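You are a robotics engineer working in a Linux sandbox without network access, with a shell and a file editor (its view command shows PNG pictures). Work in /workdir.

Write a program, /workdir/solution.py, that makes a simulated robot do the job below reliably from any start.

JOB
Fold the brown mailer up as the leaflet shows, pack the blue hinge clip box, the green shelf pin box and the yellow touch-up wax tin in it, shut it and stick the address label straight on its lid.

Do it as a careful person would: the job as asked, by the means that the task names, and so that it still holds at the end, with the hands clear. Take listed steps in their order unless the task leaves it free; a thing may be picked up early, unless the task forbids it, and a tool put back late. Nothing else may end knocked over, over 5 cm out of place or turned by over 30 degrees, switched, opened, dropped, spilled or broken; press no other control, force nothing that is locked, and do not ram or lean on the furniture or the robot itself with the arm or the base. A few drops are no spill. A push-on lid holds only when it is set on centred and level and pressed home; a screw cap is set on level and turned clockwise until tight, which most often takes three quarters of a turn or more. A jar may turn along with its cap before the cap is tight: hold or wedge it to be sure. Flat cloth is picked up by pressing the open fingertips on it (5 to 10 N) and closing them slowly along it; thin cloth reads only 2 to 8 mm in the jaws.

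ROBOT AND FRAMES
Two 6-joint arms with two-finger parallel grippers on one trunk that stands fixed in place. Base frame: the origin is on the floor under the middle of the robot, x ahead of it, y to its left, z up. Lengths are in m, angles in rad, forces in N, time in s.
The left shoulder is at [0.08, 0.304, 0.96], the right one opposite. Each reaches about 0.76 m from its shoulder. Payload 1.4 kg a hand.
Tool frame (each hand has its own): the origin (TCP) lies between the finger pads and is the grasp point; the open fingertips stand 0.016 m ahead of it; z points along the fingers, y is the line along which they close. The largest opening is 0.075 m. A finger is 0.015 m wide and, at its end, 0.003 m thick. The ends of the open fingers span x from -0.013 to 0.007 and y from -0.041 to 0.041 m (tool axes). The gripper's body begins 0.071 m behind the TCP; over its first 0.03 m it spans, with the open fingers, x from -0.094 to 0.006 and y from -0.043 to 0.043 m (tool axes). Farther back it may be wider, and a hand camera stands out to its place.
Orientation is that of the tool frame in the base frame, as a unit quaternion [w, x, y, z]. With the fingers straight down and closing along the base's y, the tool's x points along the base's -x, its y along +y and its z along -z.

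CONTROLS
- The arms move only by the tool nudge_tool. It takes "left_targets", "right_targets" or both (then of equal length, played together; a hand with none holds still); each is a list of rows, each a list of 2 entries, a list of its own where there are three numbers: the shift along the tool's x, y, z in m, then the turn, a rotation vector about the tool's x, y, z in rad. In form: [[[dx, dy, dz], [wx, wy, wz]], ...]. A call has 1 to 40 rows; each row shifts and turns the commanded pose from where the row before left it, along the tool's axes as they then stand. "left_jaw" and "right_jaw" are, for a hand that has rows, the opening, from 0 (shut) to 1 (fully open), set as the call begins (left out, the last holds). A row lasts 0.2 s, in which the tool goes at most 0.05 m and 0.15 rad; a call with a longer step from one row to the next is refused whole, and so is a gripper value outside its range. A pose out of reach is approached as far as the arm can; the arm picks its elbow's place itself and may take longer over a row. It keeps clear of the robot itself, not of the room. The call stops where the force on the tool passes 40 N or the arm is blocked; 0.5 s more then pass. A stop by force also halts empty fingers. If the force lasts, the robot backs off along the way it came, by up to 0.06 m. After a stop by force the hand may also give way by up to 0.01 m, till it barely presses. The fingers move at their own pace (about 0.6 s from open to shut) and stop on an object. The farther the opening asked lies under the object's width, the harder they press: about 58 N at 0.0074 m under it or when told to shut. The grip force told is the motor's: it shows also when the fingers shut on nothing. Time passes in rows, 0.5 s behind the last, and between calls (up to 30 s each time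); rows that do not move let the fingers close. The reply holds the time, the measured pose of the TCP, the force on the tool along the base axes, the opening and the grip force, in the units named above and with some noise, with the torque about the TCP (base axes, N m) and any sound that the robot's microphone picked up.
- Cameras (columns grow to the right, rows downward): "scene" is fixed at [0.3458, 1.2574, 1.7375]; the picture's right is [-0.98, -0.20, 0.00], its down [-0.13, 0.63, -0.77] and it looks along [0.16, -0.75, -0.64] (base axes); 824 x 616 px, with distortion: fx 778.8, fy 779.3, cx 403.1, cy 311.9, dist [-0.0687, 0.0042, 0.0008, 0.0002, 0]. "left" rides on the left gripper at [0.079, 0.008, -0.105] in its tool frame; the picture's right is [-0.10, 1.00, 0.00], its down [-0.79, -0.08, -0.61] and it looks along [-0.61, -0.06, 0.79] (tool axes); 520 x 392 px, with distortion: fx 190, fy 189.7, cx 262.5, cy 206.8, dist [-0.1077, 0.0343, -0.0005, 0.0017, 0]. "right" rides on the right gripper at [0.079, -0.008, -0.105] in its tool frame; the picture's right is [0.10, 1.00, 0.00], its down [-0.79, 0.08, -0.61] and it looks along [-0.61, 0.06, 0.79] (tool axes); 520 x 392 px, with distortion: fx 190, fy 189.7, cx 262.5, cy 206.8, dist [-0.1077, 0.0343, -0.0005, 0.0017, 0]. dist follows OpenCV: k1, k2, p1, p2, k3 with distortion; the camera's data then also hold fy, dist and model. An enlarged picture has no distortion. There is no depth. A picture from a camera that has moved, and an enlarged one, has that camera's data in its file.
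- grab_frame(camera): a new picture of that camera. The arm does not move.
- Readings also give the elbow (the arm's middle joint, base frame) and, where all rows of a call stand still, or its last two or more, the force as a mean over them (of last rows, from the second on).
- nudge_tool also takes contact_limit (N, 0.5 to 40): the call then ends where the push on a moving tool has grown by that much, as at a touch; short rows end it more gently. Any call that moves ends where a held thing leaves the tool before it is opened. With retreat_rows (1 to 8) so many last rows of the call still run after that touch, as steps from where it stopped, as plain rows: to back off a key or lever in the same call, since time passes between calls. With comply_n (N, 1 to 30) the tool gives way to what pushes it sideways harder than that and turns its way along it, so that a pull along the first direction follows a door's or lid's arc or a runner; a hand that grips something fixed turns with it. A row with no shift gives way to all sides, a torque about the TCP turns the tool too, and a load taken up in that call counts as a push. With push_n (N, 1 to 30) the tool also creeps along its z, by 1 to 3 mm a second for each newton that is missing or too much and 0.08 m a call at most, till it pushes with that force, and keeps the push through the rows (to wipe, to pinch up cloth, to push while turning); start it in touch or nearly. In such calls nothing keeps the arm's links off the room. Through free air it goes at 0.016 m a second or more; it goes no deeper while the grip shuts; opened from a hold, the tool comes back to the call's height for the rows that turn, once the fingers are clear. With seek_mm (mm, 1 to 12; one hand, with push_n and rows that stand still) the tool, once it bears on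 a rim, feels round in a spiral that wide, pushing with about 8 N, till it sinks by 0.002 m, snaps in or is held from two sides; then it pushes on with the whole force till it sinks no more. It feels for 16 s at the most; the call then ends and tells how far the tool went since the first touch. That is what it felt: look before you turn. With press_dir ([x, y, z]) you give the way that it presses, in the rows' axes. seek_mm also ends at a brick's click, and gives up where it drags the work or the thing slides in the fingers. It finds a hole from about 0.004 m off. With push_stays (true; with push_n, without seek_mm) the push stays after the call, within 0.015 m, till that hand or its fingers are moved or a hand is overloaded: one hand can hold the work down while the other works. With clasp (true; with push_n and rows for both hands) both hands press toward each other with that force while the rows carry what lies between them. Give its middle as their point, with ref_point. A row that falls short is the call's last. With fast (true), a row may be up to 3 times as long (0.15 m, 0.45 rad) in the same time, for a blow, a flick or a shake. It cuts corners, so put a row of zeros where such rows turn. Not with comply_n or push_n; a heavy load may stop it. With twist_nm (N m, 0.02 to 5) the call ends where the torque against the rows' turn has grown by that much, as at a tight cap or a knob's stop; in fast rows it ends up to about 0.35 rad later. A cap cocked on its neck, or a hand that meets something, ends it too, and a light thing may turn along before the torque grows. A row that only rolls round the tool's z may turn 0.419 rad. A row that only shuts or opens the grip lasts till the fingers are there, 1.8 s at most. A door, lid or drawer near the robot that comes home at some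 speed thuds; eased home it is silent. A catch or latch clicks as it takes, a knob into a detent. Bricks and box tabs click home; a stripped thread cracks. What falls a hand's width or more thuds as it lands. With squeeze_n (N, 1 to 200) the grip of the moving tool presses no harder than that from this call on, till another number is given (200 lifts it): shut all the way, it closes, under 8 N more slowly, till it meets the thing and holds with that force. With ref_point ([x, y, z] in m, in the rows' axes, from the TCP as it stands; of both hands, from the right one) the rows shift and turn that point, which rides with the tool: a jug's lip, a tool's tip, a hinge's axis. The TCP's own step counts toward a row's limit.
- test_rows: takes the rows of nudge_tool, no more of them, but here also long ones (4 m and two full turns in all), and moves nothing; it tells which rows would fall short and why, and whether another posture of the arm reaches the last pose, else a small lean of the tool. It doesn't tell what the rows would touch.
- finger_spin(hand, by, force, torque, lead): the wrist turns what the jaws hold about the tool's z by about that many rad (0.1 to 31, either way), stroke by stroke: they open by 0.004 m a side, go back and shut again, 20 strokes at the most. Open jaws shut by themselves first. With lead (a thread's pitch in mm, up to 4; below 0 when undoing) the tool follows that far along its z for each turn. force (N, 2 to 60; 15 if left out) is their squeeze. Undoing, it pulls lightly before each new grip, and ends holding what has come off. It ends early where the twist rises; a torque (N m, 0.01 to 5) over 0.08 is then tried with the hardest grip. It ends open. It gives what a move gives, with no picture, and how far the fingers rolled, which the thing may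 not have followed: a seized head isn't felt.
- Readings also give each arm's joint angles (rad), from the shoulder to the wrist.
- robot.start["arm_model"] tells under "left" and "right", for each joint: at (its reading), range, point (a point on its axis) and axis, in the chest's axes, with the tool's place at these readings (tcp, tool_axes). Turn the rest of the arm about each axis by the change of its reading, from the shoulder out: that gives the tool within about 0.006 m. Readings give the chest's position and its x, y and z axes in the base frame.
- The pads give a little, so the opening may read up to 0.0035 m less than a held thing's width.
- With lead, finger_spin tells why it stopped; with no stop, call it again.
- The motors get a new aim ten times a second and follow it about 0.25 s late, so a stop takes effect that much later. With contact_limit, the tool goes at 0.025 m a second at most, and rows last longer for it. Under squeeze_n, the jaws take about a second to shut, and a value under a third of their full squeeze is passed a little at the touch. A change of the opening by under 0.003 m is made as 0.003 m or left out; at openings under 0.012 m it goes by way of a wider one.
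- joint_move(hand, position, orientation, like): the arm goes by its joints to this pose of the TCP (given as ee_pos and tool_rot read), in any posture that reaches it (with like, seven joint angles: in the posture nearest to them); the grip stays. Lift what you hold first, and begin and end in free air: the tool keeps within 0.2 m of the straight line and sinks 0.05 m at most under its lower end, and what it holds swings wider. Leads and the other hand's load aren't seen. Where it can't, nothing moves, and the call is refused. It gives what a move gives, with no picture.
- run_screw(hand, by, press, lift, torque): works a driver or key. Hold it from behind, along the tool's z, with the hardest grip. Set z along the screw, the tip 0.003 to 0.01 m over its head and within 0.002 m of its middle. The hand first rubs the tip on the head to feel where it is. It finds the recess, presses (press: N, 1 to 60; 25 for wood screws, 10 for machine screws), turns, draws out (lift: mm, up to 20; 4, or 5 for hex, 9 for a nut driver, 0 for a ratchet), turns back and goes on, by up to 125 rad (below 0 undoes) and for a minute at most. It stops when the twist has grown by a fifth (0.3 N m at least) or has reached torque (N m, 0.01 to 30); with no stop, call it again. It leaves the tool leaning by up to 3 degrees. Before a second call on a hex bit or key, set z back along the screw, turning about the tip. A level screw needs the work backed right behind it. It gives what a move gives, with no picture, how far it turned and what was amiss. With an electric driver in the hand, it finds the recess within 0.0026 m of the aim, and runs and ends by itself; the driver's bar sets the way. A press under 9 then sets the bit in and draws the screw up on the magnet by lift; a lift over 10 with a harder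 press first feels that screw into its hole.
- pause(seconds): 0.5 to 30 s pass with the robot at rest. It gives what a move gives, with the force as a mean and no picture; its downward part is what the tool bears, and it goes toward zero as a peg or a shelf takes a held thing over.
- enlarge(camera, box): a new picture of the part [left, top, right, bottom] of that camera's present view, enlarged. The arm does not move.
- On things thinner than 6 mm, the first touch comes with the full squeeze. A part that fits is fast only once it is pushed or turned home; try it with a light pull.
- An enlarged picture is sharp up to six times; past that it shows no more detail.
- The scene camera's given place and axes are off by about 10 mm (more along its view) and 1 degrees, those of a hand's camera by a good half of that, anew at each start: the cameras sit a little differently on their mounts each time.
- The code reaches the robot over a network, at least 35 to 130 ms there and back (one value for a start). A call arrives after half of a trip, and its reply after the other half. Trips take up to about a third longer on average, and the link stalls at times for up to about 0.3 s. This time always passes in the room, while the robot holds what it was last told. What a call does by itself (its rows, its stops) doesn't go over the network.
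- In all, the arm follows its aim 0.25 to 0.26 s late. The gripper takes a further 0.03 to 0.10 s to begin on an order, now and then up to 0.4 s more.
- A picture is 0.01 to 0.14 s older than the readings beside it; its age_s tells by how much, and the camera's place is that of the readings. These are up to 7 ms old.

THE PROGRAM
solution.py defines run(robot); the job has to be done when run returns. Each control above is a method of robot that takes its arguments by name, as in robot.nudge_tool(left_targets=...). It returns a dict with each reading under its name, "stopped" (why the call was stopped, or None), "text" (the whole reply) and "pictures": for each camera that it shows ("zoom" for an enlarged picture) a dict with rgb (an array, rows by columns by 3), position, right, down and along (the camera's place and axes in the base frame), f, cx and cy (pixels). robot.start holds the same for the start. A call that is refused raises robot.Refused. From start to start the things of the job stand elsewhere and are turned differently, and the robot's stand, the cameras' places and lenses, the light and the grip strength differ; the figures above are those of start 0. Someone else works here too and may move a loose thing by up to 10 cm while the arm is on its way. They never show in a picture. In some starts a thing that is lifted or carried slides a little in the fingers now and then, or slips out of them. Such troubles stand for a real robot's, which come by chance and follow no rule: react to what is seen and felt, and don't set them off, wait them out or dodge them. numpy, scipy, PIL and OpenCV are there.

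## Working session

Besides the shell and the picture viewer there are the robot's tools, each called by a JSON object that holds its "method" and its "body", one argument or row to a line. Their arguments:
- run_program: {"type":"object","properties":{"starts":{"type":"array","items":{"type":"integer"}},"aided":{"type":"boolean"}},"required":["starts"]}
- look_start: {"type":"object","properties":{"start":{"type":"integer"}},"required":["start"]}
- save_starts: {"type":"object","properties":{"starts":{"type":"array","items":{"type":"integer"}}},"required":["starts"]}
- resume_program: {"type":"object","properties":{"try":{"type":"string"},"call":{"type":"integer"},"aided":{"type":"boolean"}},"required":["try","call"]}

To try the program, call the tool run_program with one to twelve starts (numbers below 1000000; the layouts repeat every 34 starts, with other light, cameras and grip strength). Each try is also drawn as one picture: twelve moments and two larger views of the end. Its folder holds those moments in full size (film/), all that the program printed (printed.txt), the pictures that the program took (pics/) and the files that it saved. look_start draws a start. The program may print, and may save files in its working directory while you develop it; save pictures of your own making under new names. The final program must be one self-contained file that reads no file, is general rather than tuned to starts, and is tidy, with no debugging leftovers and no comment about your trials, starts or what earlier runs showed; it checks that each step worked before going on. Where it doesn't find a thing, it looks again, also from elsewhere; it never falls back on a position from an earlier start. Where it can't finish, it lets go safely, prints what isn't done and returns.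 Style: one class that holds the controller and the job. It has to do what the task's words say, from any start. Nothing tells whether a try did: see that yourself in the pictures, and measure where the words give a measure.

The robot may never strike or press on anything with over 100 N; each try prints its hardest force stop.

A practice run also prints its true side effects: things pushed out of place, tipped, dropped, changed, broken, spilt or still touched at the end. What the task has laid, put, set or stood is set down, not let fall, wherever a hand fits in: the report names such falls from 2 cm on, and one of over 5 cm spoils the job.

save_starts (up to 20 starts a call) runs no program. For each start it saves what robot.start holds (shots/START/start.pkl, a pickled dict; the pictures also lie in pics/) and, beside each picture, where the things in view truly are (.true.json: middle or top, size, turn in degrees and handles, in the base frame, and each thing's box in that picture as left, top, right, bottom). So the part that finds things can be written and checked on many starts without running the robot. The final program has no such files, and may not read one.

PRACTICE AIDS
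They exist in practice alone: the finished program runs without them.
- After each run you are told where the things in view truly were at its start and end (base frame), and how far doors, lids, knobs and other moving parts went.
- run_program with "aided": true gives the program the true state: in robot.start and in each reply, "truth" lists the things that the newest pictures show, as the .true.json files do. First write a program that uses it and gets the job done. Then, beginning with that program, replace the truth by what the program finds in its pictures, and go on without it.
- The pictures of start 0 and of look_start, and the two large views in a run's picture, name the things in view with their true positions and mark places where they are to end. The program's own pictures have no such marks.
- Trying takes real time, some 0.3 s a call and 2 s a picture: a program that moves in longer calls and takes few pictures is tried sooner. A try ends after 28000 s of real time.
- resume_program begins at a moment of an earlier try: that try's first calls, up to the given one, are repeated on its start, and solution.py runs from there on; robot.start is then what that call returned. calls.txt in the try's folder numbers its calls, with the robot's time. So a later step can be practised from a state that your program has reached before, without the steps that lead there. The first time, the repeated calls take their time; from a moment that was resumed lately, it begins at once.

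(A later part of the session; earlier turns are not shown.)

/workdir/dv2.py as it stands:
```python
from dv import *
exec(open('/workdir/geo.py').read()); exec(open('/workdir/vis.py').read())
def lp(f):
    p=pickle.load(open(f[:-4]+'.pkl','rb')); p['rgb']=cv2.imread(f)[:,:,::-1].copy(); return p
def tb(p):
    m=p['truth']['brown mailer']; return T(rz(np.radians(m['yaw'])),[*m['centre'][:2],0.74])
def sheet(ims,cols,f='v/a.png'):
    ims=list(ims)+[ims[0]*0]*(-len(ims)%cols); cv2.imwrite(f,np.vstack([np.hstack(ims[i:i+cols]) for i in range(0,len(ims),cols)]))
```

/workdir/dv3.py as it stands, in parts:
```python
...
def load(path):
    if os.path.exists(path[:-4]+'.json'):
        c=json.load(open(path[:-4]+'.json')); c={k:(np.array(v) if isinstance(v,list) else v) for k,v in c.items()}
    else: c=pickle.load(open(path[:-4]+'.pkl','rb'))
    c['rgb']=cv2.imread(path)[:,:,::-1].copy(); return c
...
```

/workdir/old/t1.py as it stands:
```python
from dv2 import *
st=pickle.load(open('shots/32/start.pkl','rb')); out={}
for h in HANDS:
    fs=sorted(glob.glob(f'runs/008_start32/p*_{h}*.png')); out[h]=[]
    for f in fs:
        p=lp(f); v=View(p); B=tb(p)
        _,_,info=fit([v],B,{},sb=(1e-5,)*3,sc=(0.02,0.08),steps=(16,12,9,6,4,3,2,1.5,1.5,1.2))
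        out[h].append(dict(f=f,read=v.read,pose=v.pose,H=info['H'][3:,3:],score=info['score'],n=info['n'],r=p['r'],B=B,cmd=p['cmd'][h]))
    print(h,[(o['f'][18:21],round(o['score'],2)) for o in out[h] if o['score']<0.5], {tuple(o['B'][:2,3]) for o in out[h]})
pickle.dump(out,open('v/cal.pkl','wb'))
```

```bash
cd /workdir; cat dry.py; cat t1.py; cat dv3.py
```

```text
exec(open('/workdir/clr.py').read().split("if __name__")[0])
class Dry(MailerJob):
    def __init__(s,x=0.40,y=0.0,h=-90,angles=None,thr=0.004,quiet=False):
        st=pickle.load(open('/workdir/shots/32/start.pkl','rb')); s.rec={h:[] for h in HANDS}; s.ready=False
        super().__init__(types.SimpleNamespace(start=st)); s.box=on_bench(x,y,h); s.angles.update(angles or {}); s.thr=thr; s.n=0; s.ready=True; s.quiet=quiet; s.angle_fn=None; s.extra=[]
    def true_pose(s,h): return s.arms[h].aim if s.ready else s.read_pose(h)
    def felt(s,h): return s.arms[h].force
    def call(s,*a,**k): return None
    def anchor(s,h): pass
    def log(s,*a): pass
    def look(s,h): pass
    def shot(s,*a,**k): pass
    def track(s,*a,**k): return types.SimpleNamespace(score=0.6)
    def settle(s,*a,**k): return 0
    def put(s,h,M,jaw=None):
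        M=M[0] if isinstance(M,tuple) else M; a=s.arms[h]; a.q=solve_joints(a.model,M,a.model.at)[0]; a.aim=a.sent=M; a.force=np.zeros(3)
        if jaw is not None: a.jaw=jaw
    def command_for(s,hand,aim,force):
        M=super().command_for(hand,aim,force); s.rec[hand].append((aim,force,s.arms[hand].q.copy(),M)); return M
    def send(s,commands,jaws,options):
        s.n+=1
        for h in jaws: s.arms[h].jaw=jaws[h]
        for h,c in commands.items(): s.arms[h].sent=c[-1]
        n=max(len(r) for r in s.rec.values()); W={}; 
        def note(k,v): W[k]=min(W.get(k,9),v)
        for i in range(n):
            ang=dict(s.angles); M={h:(s.rec[h][i][0] if s.rec[h] else s.arms[h].aim) for h in HANDS}
            if s.angle_fn: ang.update(s.angle_fn({h:apply(inverse(s.box)@M[h],TIP) for h in HANDS}))
            fr=panel_frames(ang); C={h:cloud(inverse(s.box)@M[h],s.arms[h].jaw) for h in HANDS}
            for h in HANDS:
                for k,P in C[h].items():
                    k=k[:3]
                    if s.rec[h] and k!='tip': note(f'{h[0]}{k}-bench',P[:,2].min()-0.003)
                    if P[:,2].min()>0.26: continue
                    for nme,hull in zip(NAMES,HULLS):
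                        if abs(fr[nme][2,2])<0.9999 or fr[nme][2,3]>0.002: note(f'{h[0]}{k}-{SH(nme)}',panel_dist(P,fr[nme],hull))
                if s.rec[h]:
                    aim,F,q,Mc=s.rec[h][i]; m=s.arms[h].model; e=gap(forward(m,q)[0],aim)
                    if e[0]>0.002 or e[1]>0.02: note(f'{h[0]}IK',-max(e[0],e[1]*0.1))
                    qc,_=solve_joints(m,Mc,q); Wc=forward(m,qc)[2]; mg=np.minimum(qc-m.limits[:,0],m.limits[:,1]-qc)
                    if mg.min()<0.06: note(f'{h[0]}lim{mg.argmin()}',mg.min()*0.057)
                    for k,p,r in(('w3',Wc[3],0.098),('w4',Wc[4],0.104),('cam',apply(Mc,[0.087,0,-0.118]),0.06),('palm',apply(Mc,[-0.09,0,-0.08]),0.1)):
                        note(f'{h[0]}BODY{k}',np.hypot(max(p[0]-0.12,0),max(p[2]-0.836,0))-r-0.01)
            A,B=(np.vstack(list(C[h].values()))[::2] for h in HANDS); note('HANDS',cKDTree(A).query(B)[0].min()-0.008)
            A,B=(np.vstack(list(cloud(s.rec[h][i][3] if s.rec[h] else s.arms[h].sent,s.arms[h].jaw).values()))[::2] for h in HANDS); note('CMD',cKDTree(A).query(B)[0].min()-0.016)
        o=' '.join(f'{k}:{v*1e3:.0f}' for k,v in W.items() if v<s.thr)
        if o or not s.quiet: print(f'{s.n:2d} rows{len(next(iter(commands.values())))-1} '+' '.join(f"{h[0]}{fm(apply(inverse(s.box)@s.arms[h].aim,TIP)*1e3)}" for h in commands),o)
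        s.rec={h:[] for h in HANDS}; return True
exec(open('/workdir/dry.py').read())
A={'front wall':86,'back wall':84,**{f'{h} {e} ear':88 for h in HANDS for e in('front','back')}}
for b in((0.394,0,-100),(0.4,0.13,-77)):
  D=Dry(*b,A,thr=0.005,quiet=True); print(b)
  for h in HANDS: D.put(h,D.lookout(h),0)
  for h in HANDS:
    print(h,'hold'); D.hold_down(OTHER[h], 0.015, -0.01, (60, 29, 0)); print('lift'); D.lift_side(h); D.angles[f'{h} inner wall']=18; print('raise'); D.raise_side(h); print('roll'); D.roll_side(h); D.go({h:[D.lookout(h)]})
    D.leave(OTHER[h])
import json,glob,pickle,sys,time,os
for _f in ('a_base','b_mailer','c_vision'): exec(open(f'/workdir/src/{_f}.py').read())
np.set_printoptions(precision=4,suppress=True,linewidth=200)
def load(path):
    if os.path.exists(path[:-4]+'.json'):
        c=json.load(open(path[:-4]+'.json')); c={k:(np.array(v) if isinstance(v,list) else v) for k,v in c.items()}
    else: c=pickle.load(open(path[:-4]+'.pkl','rb'))
    c['rgb']=cv2.imread(path)[:,:,::-1].copy(); return c
def truth(s):
    th={}
    for f in glob.glob(f'/workdir/shots/{s%34}/pics/*.true.json'):
        for t in json.load(open(f))['things']: th[t['name']]=t
    return th
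def sheet(ims,cols,f='/workdir/v/a.png'):
    h=max(i.shape[0] for i in ims); w=max(i.shape[1] for i in ims)
    ims=[cv2.copyMakeBorder(i,0,h-i.shape[0],0,w-i.shape[1],0) for i in ims]
    ims=list(ims)+[ims[0]*0]*(-len(ims)%cols); cv2.imwrite(f,np.vstack([np.hstack(ims[i:i+cols]) for i in range(0,len(ims),cols)]))
def draw(v,B,ang,scale=1.0,text=''):
    im=cv2.resize(v.rgb[:,:,::-1],None,fx=scale,fy=scale,interpolation=cv2.INTER_CUBIC if scale>=1 else cv2.INTER_AREA); L=panel_frames(ang)
    if B is not None:
      k,A,Bq,kind,_=visible_rims(v,np.array([B@L[n] for n in NAMES]))
      for a,b,c in zip(project(v,A),project(v,Bq),kind):
        a,b=a+(b-a)*0.25,b-(b-a)*0.25
        cv2.line(im,tuple(np.int32(((a+.5)*scale-.5)*16)),tuple(np.int32(((b+.5)*scale-.5)*16)),[(255,0,0),(0,160,0),(0,0,255),(255,0,255),(0,255,255),(255,255,255)][c],1,cv2.LINE_AA,4)
    cv2.putText(im,text,(2,14),0,0.5,(0,0,255),1)
    return im
def pview(path):
    c=load(path); v=make_view(c); v.pose=v.prior=c['prior']; v.c=c; return v
def tangles(c):
    return {k.replace('lid wing','wing'):t['now'] for k,t in c['truth'].items() if 'now' in t}
```

```bash
cd /workdir && cat e3.py; echo ----; cat e2.py; echo ----; cat e1.py; ls runs/062_start32 | head -30; sed -n 1,200p runs/062_start32/printed.txt | cut -c1-170 | head -90
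```

```text
def run(robot):
    d=make(robot); rng=np.random.default_rng(int(abs(robot.start['right_ee_pos'][0])*1e4)); out=[]
    d.go({'left':[tip_at([0.3,0.5,1.0],axes(-UP,[-1,0,0]))],'right':[tip_at([0.42,-0.1,0.92],axes(-UP,[-1,0,0]))]})
    d.box=on_bench(0.4,0,-90); arm=d.arms['right']
    while len(out)<350:
        M=d.spot('right',rng.uniform(-0.15,0.35),rng.uniform(-0.16,0.0),rng.uniform(0.0,0.12),rng.uniform(-20,130),rng.uniform(0,65),rng.uniform(-100,100))[0]
        q,e=solve_joints(arm.model,M,arm.q,0.03)
        if e>1e-3: continue
        D=inverse(arm.sent)@M
        try: r=robot.test_rows(right_targets=[[D[:3,3].tolist(),rlog(D[:3,:3]).tolist()]])
        except robot.Refused as x: print(x); continue
        out.append((M,q,r['text']))
    pickle.dump((arm.model,out),open('body.pkl','wb'))
    for o in out[:5]: print(o[2][:300])
----
def run(robot):
    d=make(robot)
    d.fold_side('left'); d.checkpoint('lside')
    d.slide(on_bench(0.39,0.1,-80)); d.checkpoint('slid')
    d.fold_side('right'); d.track(); d.checkpoint('sides'); d.shot()
----
def run(robot):
    d=make(robot); d.calibrate()
    d.checkpoint('cal')
    for h in HANDS:
        s=SIDE[h]
        for tw,tl,X,Y in ((0,5,0.05*s,-0.05),(90+90*s,35,0.03*s,0),(90,35,0.05*s,0.03)):
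            B=d.box; R=axes(lean(-90+tw,tl),[-1,0,0]); p=apply(B,[0,0,0])+[Y,-X,0]
            P=lambda z,F=(0,0,0):(tip_at(p+UP*z,R),np.array(F,float))
            d.go({h:[P(0.08),P(0.015)]},jaws={h:0},still=1); d.look(h)
            for F in ((0,0,-3),(0,0,-12),(0,0,-22),(0,4,-22),(0,-4,-22),(4,0,-22),(-4,0,-22)):
                d.go({h:[P(0.003,F)]},speed=0.03,still=1); d.look(h)
            d.go({h:[P(0.003),P(0.08)]})
        d.go({h:[d.survey_pose(h,0,0,0,0,0.35,0.3,0.2)]})
    pickle.dump(REC,open('rec.pkl','wb'))
calls.txt
ck_lside.pkl
ck_slid.pkl
film
film.png
p205_left.pkl
p205_left.png
p215_left.pkl
p215_left.png
p227_left.pkl
p227_left.png
p239_left.pkl
p239_left.png
p251_left.pkl
p251_left.png
p268_left.pkl
p268_left.png
p284_left.pkl
p284_left.png
p285_right.pkl
p285_right.png
p297_right.pkl
p297_right.png
p307_right.pkl
p307_right.png
p317_right.pkl
p317_right.png
p329_right.pkl
p329_right.png
p341_right.pkl
199 rim [57.2 -0.9] l tip[-200 -3 3] err[3 -3 1] F[8 0 -2] bw=82 fw=85 lbe=87 lfe=87 llw=-7 lw=-7 rbe=95 rfe=89 dbox[-2 0 0]
200 lifted [37.1 44.9] l tip[-179 -2 48] err[-10 -2 -5] F[8 0 -4] liw=36 lwt=15 dbox[-2 0 0]
201 left l tip[-212 -4 55] err[-4 -4 -4] F[1 1 2] liw=14 lwt=1 dbox[-2 0 0]
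205 recog 0.65 n232 low:-1 lwt:3 liw:8 |  dbox[-3 -0 1]
207 around l tip[-184 -20 24] err[-3 0 -2] F[0 -0 0] liw=18 low=4 lwt=5 dbox[-3 -0 1]
208 shut 0.0022 l tip[-184 -23 31] err[1 -3 -1] F[-0 -0 0] liw=27 low=7 lwt=10 dbox[-4 -0 1]
210 dwelt l tip[-99 -21 99] err[-0 -1 -0] F[2 -1 2] lbe=89 lfe=89 liw=7 low=86 lwt=-0 dbox[-4 -0 1]
215 recog 0.55 n202 low:42 lwt:4 liw:26 | lbe=87 lfe=87 liw=12 low=49 lwt=1 dbox[3 -0 3]
217 over l tip[-114 -10 62] err[4 -2 3] F[2 1 -1] lfe=88 liw=15 low=83 lwt=3 dbox[3 -0 3]
219 rolled l tip[-65 -8 38] err[11 0 2] F[1 -0 -2] lbe=96 lfe=97 liw=44 low=91 lwt=79 dbox[3 -0 3]
223 rubbed l tip[-93 -6 14] err[6 2 -0] F[-8 -1 -5] lbe=90 lfe=90 liw=109 lwt=69 dbox[-2 1 3]
227 recog 0.69 n178 low:67 lwt:3 liw:9 |  dbox[-1 -0 1]
229 over l tip[-111 -12 62] err[7 -4 3] F[1 0 -1]  dbox[-1 -0 1]
231 rolled l tip[-71 -13 32] err[5 -5 -4] F[1 -0 0] liw=79 lwt=53 dbox[-1 -0 1]
235 rubbed l tip[-96 -13 11] err[3 -5 -3] F[-9 -1 -3] liw=108 lwt=72 dbox[-4 -1 1]
239 recog 0.69 n183 low:68 lwt:3 liw:9 |  dbox[-1 -1 1]
241 over l tip[-112 -11 62] err[6 -3 3] F[2 1 -2]  dbox[-1 -1 1]
243 rolled l tip[-71 -15 31] err[5 -7 -5] F[1 -1 1] lwt=70 dbox[-1 -1 1]
247 rubbed l tip[-96 -15 9] err[3 -7 -5] F[-8 0 -5] lwt=73 dbox[-5 -1 0]
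251 recog 0.65 n181 low:66 lwt:72 liw:111 |  dbox[-2 -1 1]
258 over l tip[-111 -10 63] err[7 -2 4] F[1 1 -1]  dbox[-2 -1 1]
260 rolled l tip[-71 -14 32] err[5 -6 -4] F[1 0 -1] lwt=71 dbox[-2 -1 1]
264 rubbed l tip[-101 -17 7] err[-2 -9 -7] F[-8 -1 -2] lwt=73 dbox[-9 -1 1]
268 recog 0.72 n224 low:91 lwt:72 liw:109 |  dbox[-2 -1 1]
273 seat 3 l tip[-94 -3 62] err[-0 -3 -1] F[-0 0 -4] liw=106 dbox[-2 -1 1]
274 seat 12 l tip[-93 -2 62] err[1 -2 -1] F[-0 0 -13] liw=100 lwt=79 dbox[-2 -1 1]
   !! 275 heard: click, click
275 seat 19 l tip[-93 -2 62] err[1 -2 -1] F[-0 -0 -20] bw=86 fw=88 lwt=81 lid=-2 dbox[-2 -1 1]
== lside call 277 t=524
281 slid l tip[-46 -61 35] err[-1 -2 -1] F[0 0 -0] bw=88 liw=98 dbox[0 -4 -0] tilt1
285 track 0.69 n649  |  dbox[-2 -0 0]
== slid call 285 t=538
291 rim [61.4  1.1] r tip[204 -2 5] err[1 -2 0] F[-9 0 -3]  dbox[-2 -0 0]
292 lifted [25.  56.3] r tip[167 -2 61] err[-4 -2 1] F[-6 0 -6] riw=56 rwt=12 dbox[-2 -0 0]
293 left r tip[208 -1 64] err[-1 -1 -1] F[0 0 -0] riw=25 rwt=3 dbox[-2 -0 0]
297 recog 0.61 n271 row:3 rwt:4 riw:16 |  dbox[-4 -0 -0]
299 around r tip[190 -8 48] err[8 12 22] F[-6 2 -7] riw=63 rwt=8 dbox[-8 3 3]
300 shut 0.0 r tip[186 -6 58] err[0 14 25] F[-4 1 -7] riw=61 rwt=4 dbox[-8 3 3]
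302 dwelt r tip[83 -19 101] err[-16 1 2] F[0 -0 1]  dbox[-8 3 3]
307 recog 0.64 n264 row:5 rwt:4 riw:22 | riw=32 dbox[-4 0 1]
309 around r tip[188 -19 23] err[7 1 -3] F[-2 0 -1] riw=48 row=6 rwt=9 dbox[-4 0 1]
310 shut 0.0 r tip[188 -20 30] err[2 -0 -3] F[-0 0 1] riw=40 row=4 rwt=6 dbox[-4 0 1]
312 dwelt r tip[90 -19 100] err[-9 1 1] F[-1 -0 0] riw=52 rwt=10 dbox[-4 0 1]
317 recog 0.68 n243 row:36 rwt:6 riw:34 | riw=33 row=53 rwt=6 dbox[-5 1 0]
319 over r tip[115 -9 61] err[-3 -1 2] F[-2 1 -1] riw=37 row=84 dbox[-5 1 0]
321 rolled r tip[73 -6 38] err[-3 2 2] F[-2 -1 -1] rfe=91 riw=112 row=90 rwt=16 dbox[-5 1 0]
325 rubbed r tip[97 -8 13] err[-2 -0 -1] F[8 -1 -4] fw=89 rbe=90 riw=121 rwt=58 dbox[-3 1 0]
329 recog 0.66 n187 row:51 rwt:41 riw:59 | rfe=89 riw=72 rwt=30 dbox[-6 -0 1]
331 over r tip[112 -11 62] err[-6 -3 3] F[-1 1 -1] row=52 dbox[-6 -0 1]
333 rolled r tip[72 -13 33] err[-4 -5 -3] F[-1 -1 2] riw=96 row=90 rwt=37 dbox[-6 -0 1]
337 rubbed r tip[99 -13 10] err[-0 -5 -4] F[8 -1 -4] riw=120 rwt=59 dbox[-3 0 1]
341 recog 0.66 n198 row:52 rwt:41 riw:61 | riw=72 rwt=32 dbox[-6 1 1]
343 over r tip[110 -12 63] err[-8 -4 4] F[-1 0 -1] row=53 dbox[-6 1 1]
345 rolled r tip[72 -14 32] err[-4 -6 -4] F[-1 -2 3] riw=94 row=90 rwt=39 dbox[-6 1 1]
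349 rubbed r tip[97 -13 10] err[-2 -5 -4] F[8 -1 -3] riw=120 rwt=59 dbox[-5 0 1]
353 recog 0.67 n193 row:49 rwt:41 riw:60 | riw=72 rwt=33 dbox[-5 0 1]
355 over r tip[111 -13 63] err[-7 -5 4] F[-0 0 -0] row=54 dbox[-4 -0 1]
357 rolled r tip[73 -13 33] err[-3 -5 -3] F[-1 -1 1] riw=93 row=90 rwt=39 dbox[-4 -0 1]
361 rubbed r tip[99 -13 9] err[-0 -5 -5] F[8 -1 -3] riw=120 rwt=60 dbox[-2 0 1]
365 recog 0.66 n194 row:49 rwt:41 riw:60 | lid=-1 riw=72 rwt=33 dbox[-5 -1 1]
367 over r tip[111 -11 63] err[-7 -3 4] F[-1 1 -1] row=55 dbox[-5 -1 1]
369 rolled r tip[73 -13 32] err[-2 -5 -4] F[-2 -0 0] riw=93 row=90 rwt=40 dbox[-5 -1 1]
373 rubbed r tip[100 -13 10] err[1 -5 -4] F[8 -1 -3] riw=120 rwt=60 dbox[-2 -0 1]
377 recog 0.66 n198 row:50 rwt:41 riw:61 | riw=72 rwt=34 dbox[-5 -0 0]
384 over r tip[112 -13 62] err[-6 -5 3] F[-0 -0 -0] row=53 dbox[-5 -0 0]
386 rolled r tip[73 -14 32] err[-2 -6 -4] F[-1 -1 2] riw=93 row=90 rwt=40 dbox[-5 -0 0]
390 rubbed r tip[99 -15 9] err[-0 -7 -5] F[8 -1 -2] riw=120 rwt=60 dbox[-2 -1 0]
394 recog 0.67 n195 row:50 rwt:41 riw:60 | riw=72 rwt=34 dbox[-5 -0 0]
Traceback (most recent call last):
  File "solution.py", line 1185, in run
    d.fold_side('right'); d.track(); d.checkpoint('sides'); d.shot()
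    ~~~~~~~~~~~^^^^^^^^^
  File "solution.py", line 1088, in fold_side
    raise Unfinished(f'the {hand} side wall is not locked')
<run_path>.Unfinished: the right side wall is not locked
```

```bash
cd /workdir && cat clr.py | head -60; cat opt.py; ls start0/pics; python3 -c "
import json
d=json.load(open('shots/32/pics/'+sorted(__import__('os').listdir('shots/32/pics'))[-1]))
print(str(d)[:200])
"; ls shots/32/pics
```

```text
# offline clearance / reach checker
import glob,pickle,types
for _f in sorted(glob.glob('/workdir/src/[a-x]_*.py')): pass
exec(''.join(open(f).read() for f in sorted(glob.glob('/workdir/src/[a-x]_*.py'))))
np.set_printoptions(precision=3,suppress=True,linewidth=200)
from scipy.spatial import cKDTree
def fm(v,n=0): return '['+' '.join(f'{x:.{n}f}' for x in v)+']'
def job(x=0.40,y=0.0,h=-90):
    st=pickle.load(open('/workdir/shots/32/start.pkl','rb'))
    j=MailerJob(types.SimpleNamespace(start=st)); j.box=on_bench(x,y,h); return j
def _box(x0,x1,y0,y1,z0,z1,s=0.004):
    g=np.stack(np.meshgrid(*[np.linspace(a,b,max(2,int((b-a)/s)+1)) for a,b in((x0,x1),(y0,y1),(z0,z1))],indexing='ij'),-1)
    m=np.ones(g.shape[:3],bool); m[1:-1,1:-1,1:-1]=False; return g[m]
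def _finger():
    P=[]
    for z in np.arange(0.016,-0.06,-0.002):
        x0=np.interp(-z,[-0.014,0.028,0.04,0.045],[-0.007,-0.05,-0.07,-0.092]); t=np.interp(-z,[-0.016,0.01,0.02,0.04],[0.0025,0.007,0.013,0.025])
        for x in np.linspace(x0,0.006,max(4,int((0.006-x0)/0.003))):
            for y in np.linspace(0,t,2+int(t/0.004)): P.append((x,y,z))
    return np.array(P)
FING=_finger(); a=np.linspace(0,6.28,36)
PARTS=dict(palm=_box(-0.094,0.007,-0.045,0.045,-0.1,-0.06),motor=np.array([(-0.044+0.03*np.cos(t),0.03*np.sin(t),z) for t in a for z in np.arange(-0.22,-0.1,0.005)]),
           cam=np.r_[_box(0.074,0.1,-0.02,0.02,-0.131,-0.1),_box(0.0,0.08,-0.012,0.012,-0.135,-0.12)])
def cloud(M,jaw):
    w=jaw*0.0375; F=FING+[0,w,0]; tip=F[:,2]>0.002
    c=dict(tipP=F[tip],tipM=F[tip]*[1,-1,1],finP=F[~tip],finM=F[~tip]*[1,-1,1],**PARTS); return {k:apply(M,v) for k,v in c.items()}
def panel_dist(P,fr,hull):
    p=apply(inverse(fr),P); d=np.roll(hull,-1,0)-hull; d/=np.linalg.norm(d,axis=1)[:,None]
    out=np.maximum(0,-(d[:,0]*(p[:,None,1]-hull[:,1])-d[:,1]*(p[:,None,0]-hull[:,0])).min(1))
    return np.hypot(out,p[:,2]-CARD/2).min()-CARD/2
SH=lambda k:''.join(w[0] for w in k.split()) if ' ' in k else k
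def clear(j,hand,M,jaw,ang,thr=0.004,other=None,q0=None):
    F=np.zeros(3)
    if isinstance(M,tuple): M,F=M
    c=cloud(inverse(j.box)@M,jaw); fr=panel_frames(ang); o=[]
    for k,P in c.items():
        if P[:,2].min()<thr+0.003: o.append(f'{k}-bench:{P[:,2].min()*1e3:.0f}')
        for n,h in zip(NAMES,HULLS):
            d=panel_dist(P,fr[n],h)
            if d<thr and abs(fr[n][2,2])<0.9999: o.append(f'{k}-{SH(n)}:{d*1e3:.0f}')
    if other is not None:
        A=np.vstack(list(c.values())); B=np.vstack(list(cloud(inverse(j.box)@(other[0][0] if isinstance(other[0],tuple) else other[0]),other[1]).values())); o.append(f'other:{cKDTree(A).query(B)[0].min()*1e3:.0f}')
    arm=j.arms[hand]; q,e=solve_joints(arm.model,M,arm.q); 
    if e>1e-3:
        q2,e2=solve_joints(arm.model,M,arm.model.at)
        if e2<e: q,e=q2,e2; o.append('JUMP')
    arm.q=q; lim=arm.model.limits; mg=np.minimum(q-lim[:,0],lim[:,1]-q); W=forward(arm.model,q)[2]
    qc=q+forward(arm.model,q)[1].T@np.r_[F,np.cross(M[:3,:3]@TIP,F)]*(1/STIFFNESS+FLEX); Mc,_,Wc=forward(arm.model,qc); mg=np.minimum(mg,np.minimum(qc-lim[:,0],lim[:,1]-qc))
    bd={k:np.hypot(max(p[0]-0.12,0),max(p[2]-0.836,0))-r for k,p,r in(('w3',Wc[3],0.098),('w4',Wc[4],0.104),('cam',apply(Mc,[0.087,0,-0.118]),0.06),('palm',apply(Mc,[-0.09,0,-0.08]),0.1))}; kb=min(bd,key=bd.get)
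    if bd[kb]<0.03: o.append(f'BODY-{kb}:{bd[kb]*1e3:.0f}')
    return f"q{fm(np.degrees(q))} m{np.degrees(mg.min()):.0f}@{mg.argmin()} {'IKERR%.0f'%(e*1e3) if e>1e-3 else ''} w{fm(W[4]*1e3)} tilt{np.degrees(np.arccos(-M[2,2])):.0f} "+' '.join(o)
if __name__=='__main__':
    j=job(); m=j.arms['left'].model; print(np.degrees(m.limits)); print(forward(m,m.at)[2]); print(m.axes); print(m.tool)
exec(open('/workdir/dry.py').read())
import itertools
def coarse(P,s):
    _,i=np.unique(np.round(P/s).astype(int),axis=0,return_index=True); return P[i]
FC=np.r_[coarse(FING[FING[:,2]>-0.02],0.003),coarse(FING[FING[:,2]<=-0.02],0.007),FING[(FING[:,0]>0.0059)&(FING[:,1]>0.002)][::3]]
BODYC=coarse(np.vstack(list(PARTS.values())),0.012)
def tool_cloud(jaw,skip):
    F=FC+[0,jaw*0.0375,0]; F=np.r_[F,F*[1,-1,1]]; return F[F[:,2]<TIP[2]-skip],BODYC
def sdist(P,ang,skip=()):
    fr=panel_frames(ang); return min([(panel_dist(P,fr[n],h),SH(n)) for n,h in zip(NAMES,HULLS) if SH(n) not in skip and (abs(fr[n][2,2])<0.9999 or fr[n][2,3]>0.002)]+[(9,'')])
BOXES=[(0.40,0.0,-90),(0.40,0.13,-77)]
JOBS=[job(*b) for b in BOXES]
def raw(j,hand,out,y,z,toward,tilt,roll):
    flip=np.array([SIDE[hand],1,1]); cam=turn_z(roll)@[0,-1,0]
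    return tip_at(flip*[out,y,z],axes(lean(180-toward,tilt)*flip,cam*flip))
def arm_margin(hand,M,F=(0,0,0)):
    o=[]
    for j in JOBS:
        m=j.arms[hand].model; W=j.box@M; Fw=j.box[:3,:3]@(np.array([SIDE[hand],1,1])*F)
        q,e=solve_joints(m,W,np.radians([-SIDE[hand]*-20,35,115,0,65,0]))
        if e>1e-3: o.append((-0.01-e,'IK')); continue
        qc=q+forward(m,q)[1].T@np.r_[Fw,np.cross(W[:3,:3]@TIP,Fw)]*(1/STIFFNESS+FLEX); Mc,_,Wc=forward(m,qc)
        mg=np.minimum(np.minimum(q,qc)-m.limits[:,0],m.limits[:,1]-np.maximum(q,qc)); mg[2]=min(mg[2],q[2]-0.6); o.append((mg.min()*0.057*1.5,f'q{mg.argmin()}'))
        o+=[((np.hypot(max(p[0]-0.12,0),max(p[2]-0.836,0))-r)*0.7,'B'+k) for k,p,r in(('w3',Wc[3],0.098),('w4',Wc[4],0.104),('cam',apply(Mc,[0.087,0,-0.118]),0.06),('palm',apply(Mc,[-0.09,0,-0.08]),0.1))]
    return min(o)
def rate(hand,tip,att,angs,jaw=0,skip=0.025,touch=(),others=(),F=(0,0,0),floor=-9,xmax=None,low=None,both=False,raised=0):
    M=raw(None,hand,*tip,*att); f,b=tool_cloud(jaw,skip); f,b=apply(M,f),apply(M,b); P=np.r_[f,b]
    r=[(P[:,2].min()-0.003,'bench')]
    if xmax: r.append((xmax-(P[P[:,2]<0.085][:,0]*SIDE[hand]).max(),'xmax'))
    for T in others: r.append((T.query(P)[0].min()-0.01,'other'))
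    if min(r)[0]<floor: return min(r)
    for a in angs:
        r+=[sdist(f,a,touch),sdist(b,a)]
        if low: r.append(sdist(f[f[:,2]>low],a))
        if min(r)[0]<floor: return min(r)
    if both: r.append(arm_margin(OTHER[hand],raw(None,OTHER[hand],*tip,*att),F))
    if raised and min(r)[0]>floor: r+=[arm_margin(h,pose(p=[0,0,raised])@raw(None,h,*tip,*att)) for h in (HANDS if both else [hand])]
    return min(r+[arm_margin(hand,M,F)])
def tree(hand,tips_atts,jaw=0):
    P=np.vstack(tool_cloud(jaw,0)); return cKDTree(np.vstack([apply(raw(None,hand,*t),P) for t in tips_atts]))
def search(hand,tips,angs,towards,tilts,rolls,top=3,**k):
    R=[]; fl=-9
    for t,att in itertools.product(tips,itertools.product(towards,tilts,rolls)):
        v=rate(hand,t,att,angs,floor=fl,**k); R.append((v,t,att)); R.sort(key=lambda r:-r[0][0]); R=R[:top]
        if len(R)==top: fl=R[-1][0][0]
    print(' | '.join(f"{v[0]*1e3:.0f}{v[1]} {fm(np.array(t)*1e3) if len(tips)>1 else ''}{tuple(map(int,a))}" for v,t,a in R)); return R
def plan(hand,stages,towards,tilts,rolls,cap=0.012,smooth=0.002,**k):
    """stages: list of (label,tip,angs[,extra kwargs]); DP over attitudes"""
    A=[a for a in itertools.product(towards,tilts,rolls) if a[1]>0 or a[0]==towards[0]]; Rs=np.array([raw(None,hand,0,0,0,*a)[:3,:3] for a in A])
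    Dm=np.arccos(np.clip((np.einsum('aij,bij->ab',Rs,Rs)-1)/2,-1,1))
    cost=None; back=[]; vals=[]
    for st in stages:
        kw={**k,**(st[3] if len(st)>3 else {})}
        v=[rate(hand,st[1],a,st[2],floor=-0.0011,**kw) for a in A]; vals.append(v)
        m=np.array([x[0] for x in v]); c=(cap-np.minimum(m,cap))**2/cap+np.where(m<0,0.02,0)
        if cost is None: cost=c
        else: T=cost[:,None]+smooth*Dm**2/0.25; back.append(T.argmin(0)); cost=T.min(0)+c
    i=[cost.argmin()]
    for b in back[::-1]: i.append(b[i[-1]])
    print(' | '.join(f"{st[0]} {tuple(map(int,A[j]))} {v[j][0]*1e3:.0f}{v[j][1]}" for st,j,v in zip(stages,i[::-1],vals)))
000_left.json
000_left.png
000_right.json
000_right.png
000_scene.json
000_scene.png
{'time_s': 0.0, 'things': [{'name': 'brown mailer', 'centre': [0.418, -0.009, 0.741], 'size': [0.196, 0.111, 0.003], 'yaw': -96.0, 'tilt': 0, 'foot_top_z': [0.74, 0.743], 'box': [440, 301, 515, 398]},
000_left.json
000_left.png
000_left.true.json
000_right.json
000_right.png
000_right.true.json
000_scene.json
000_scene.png
000_scene.true.json
```

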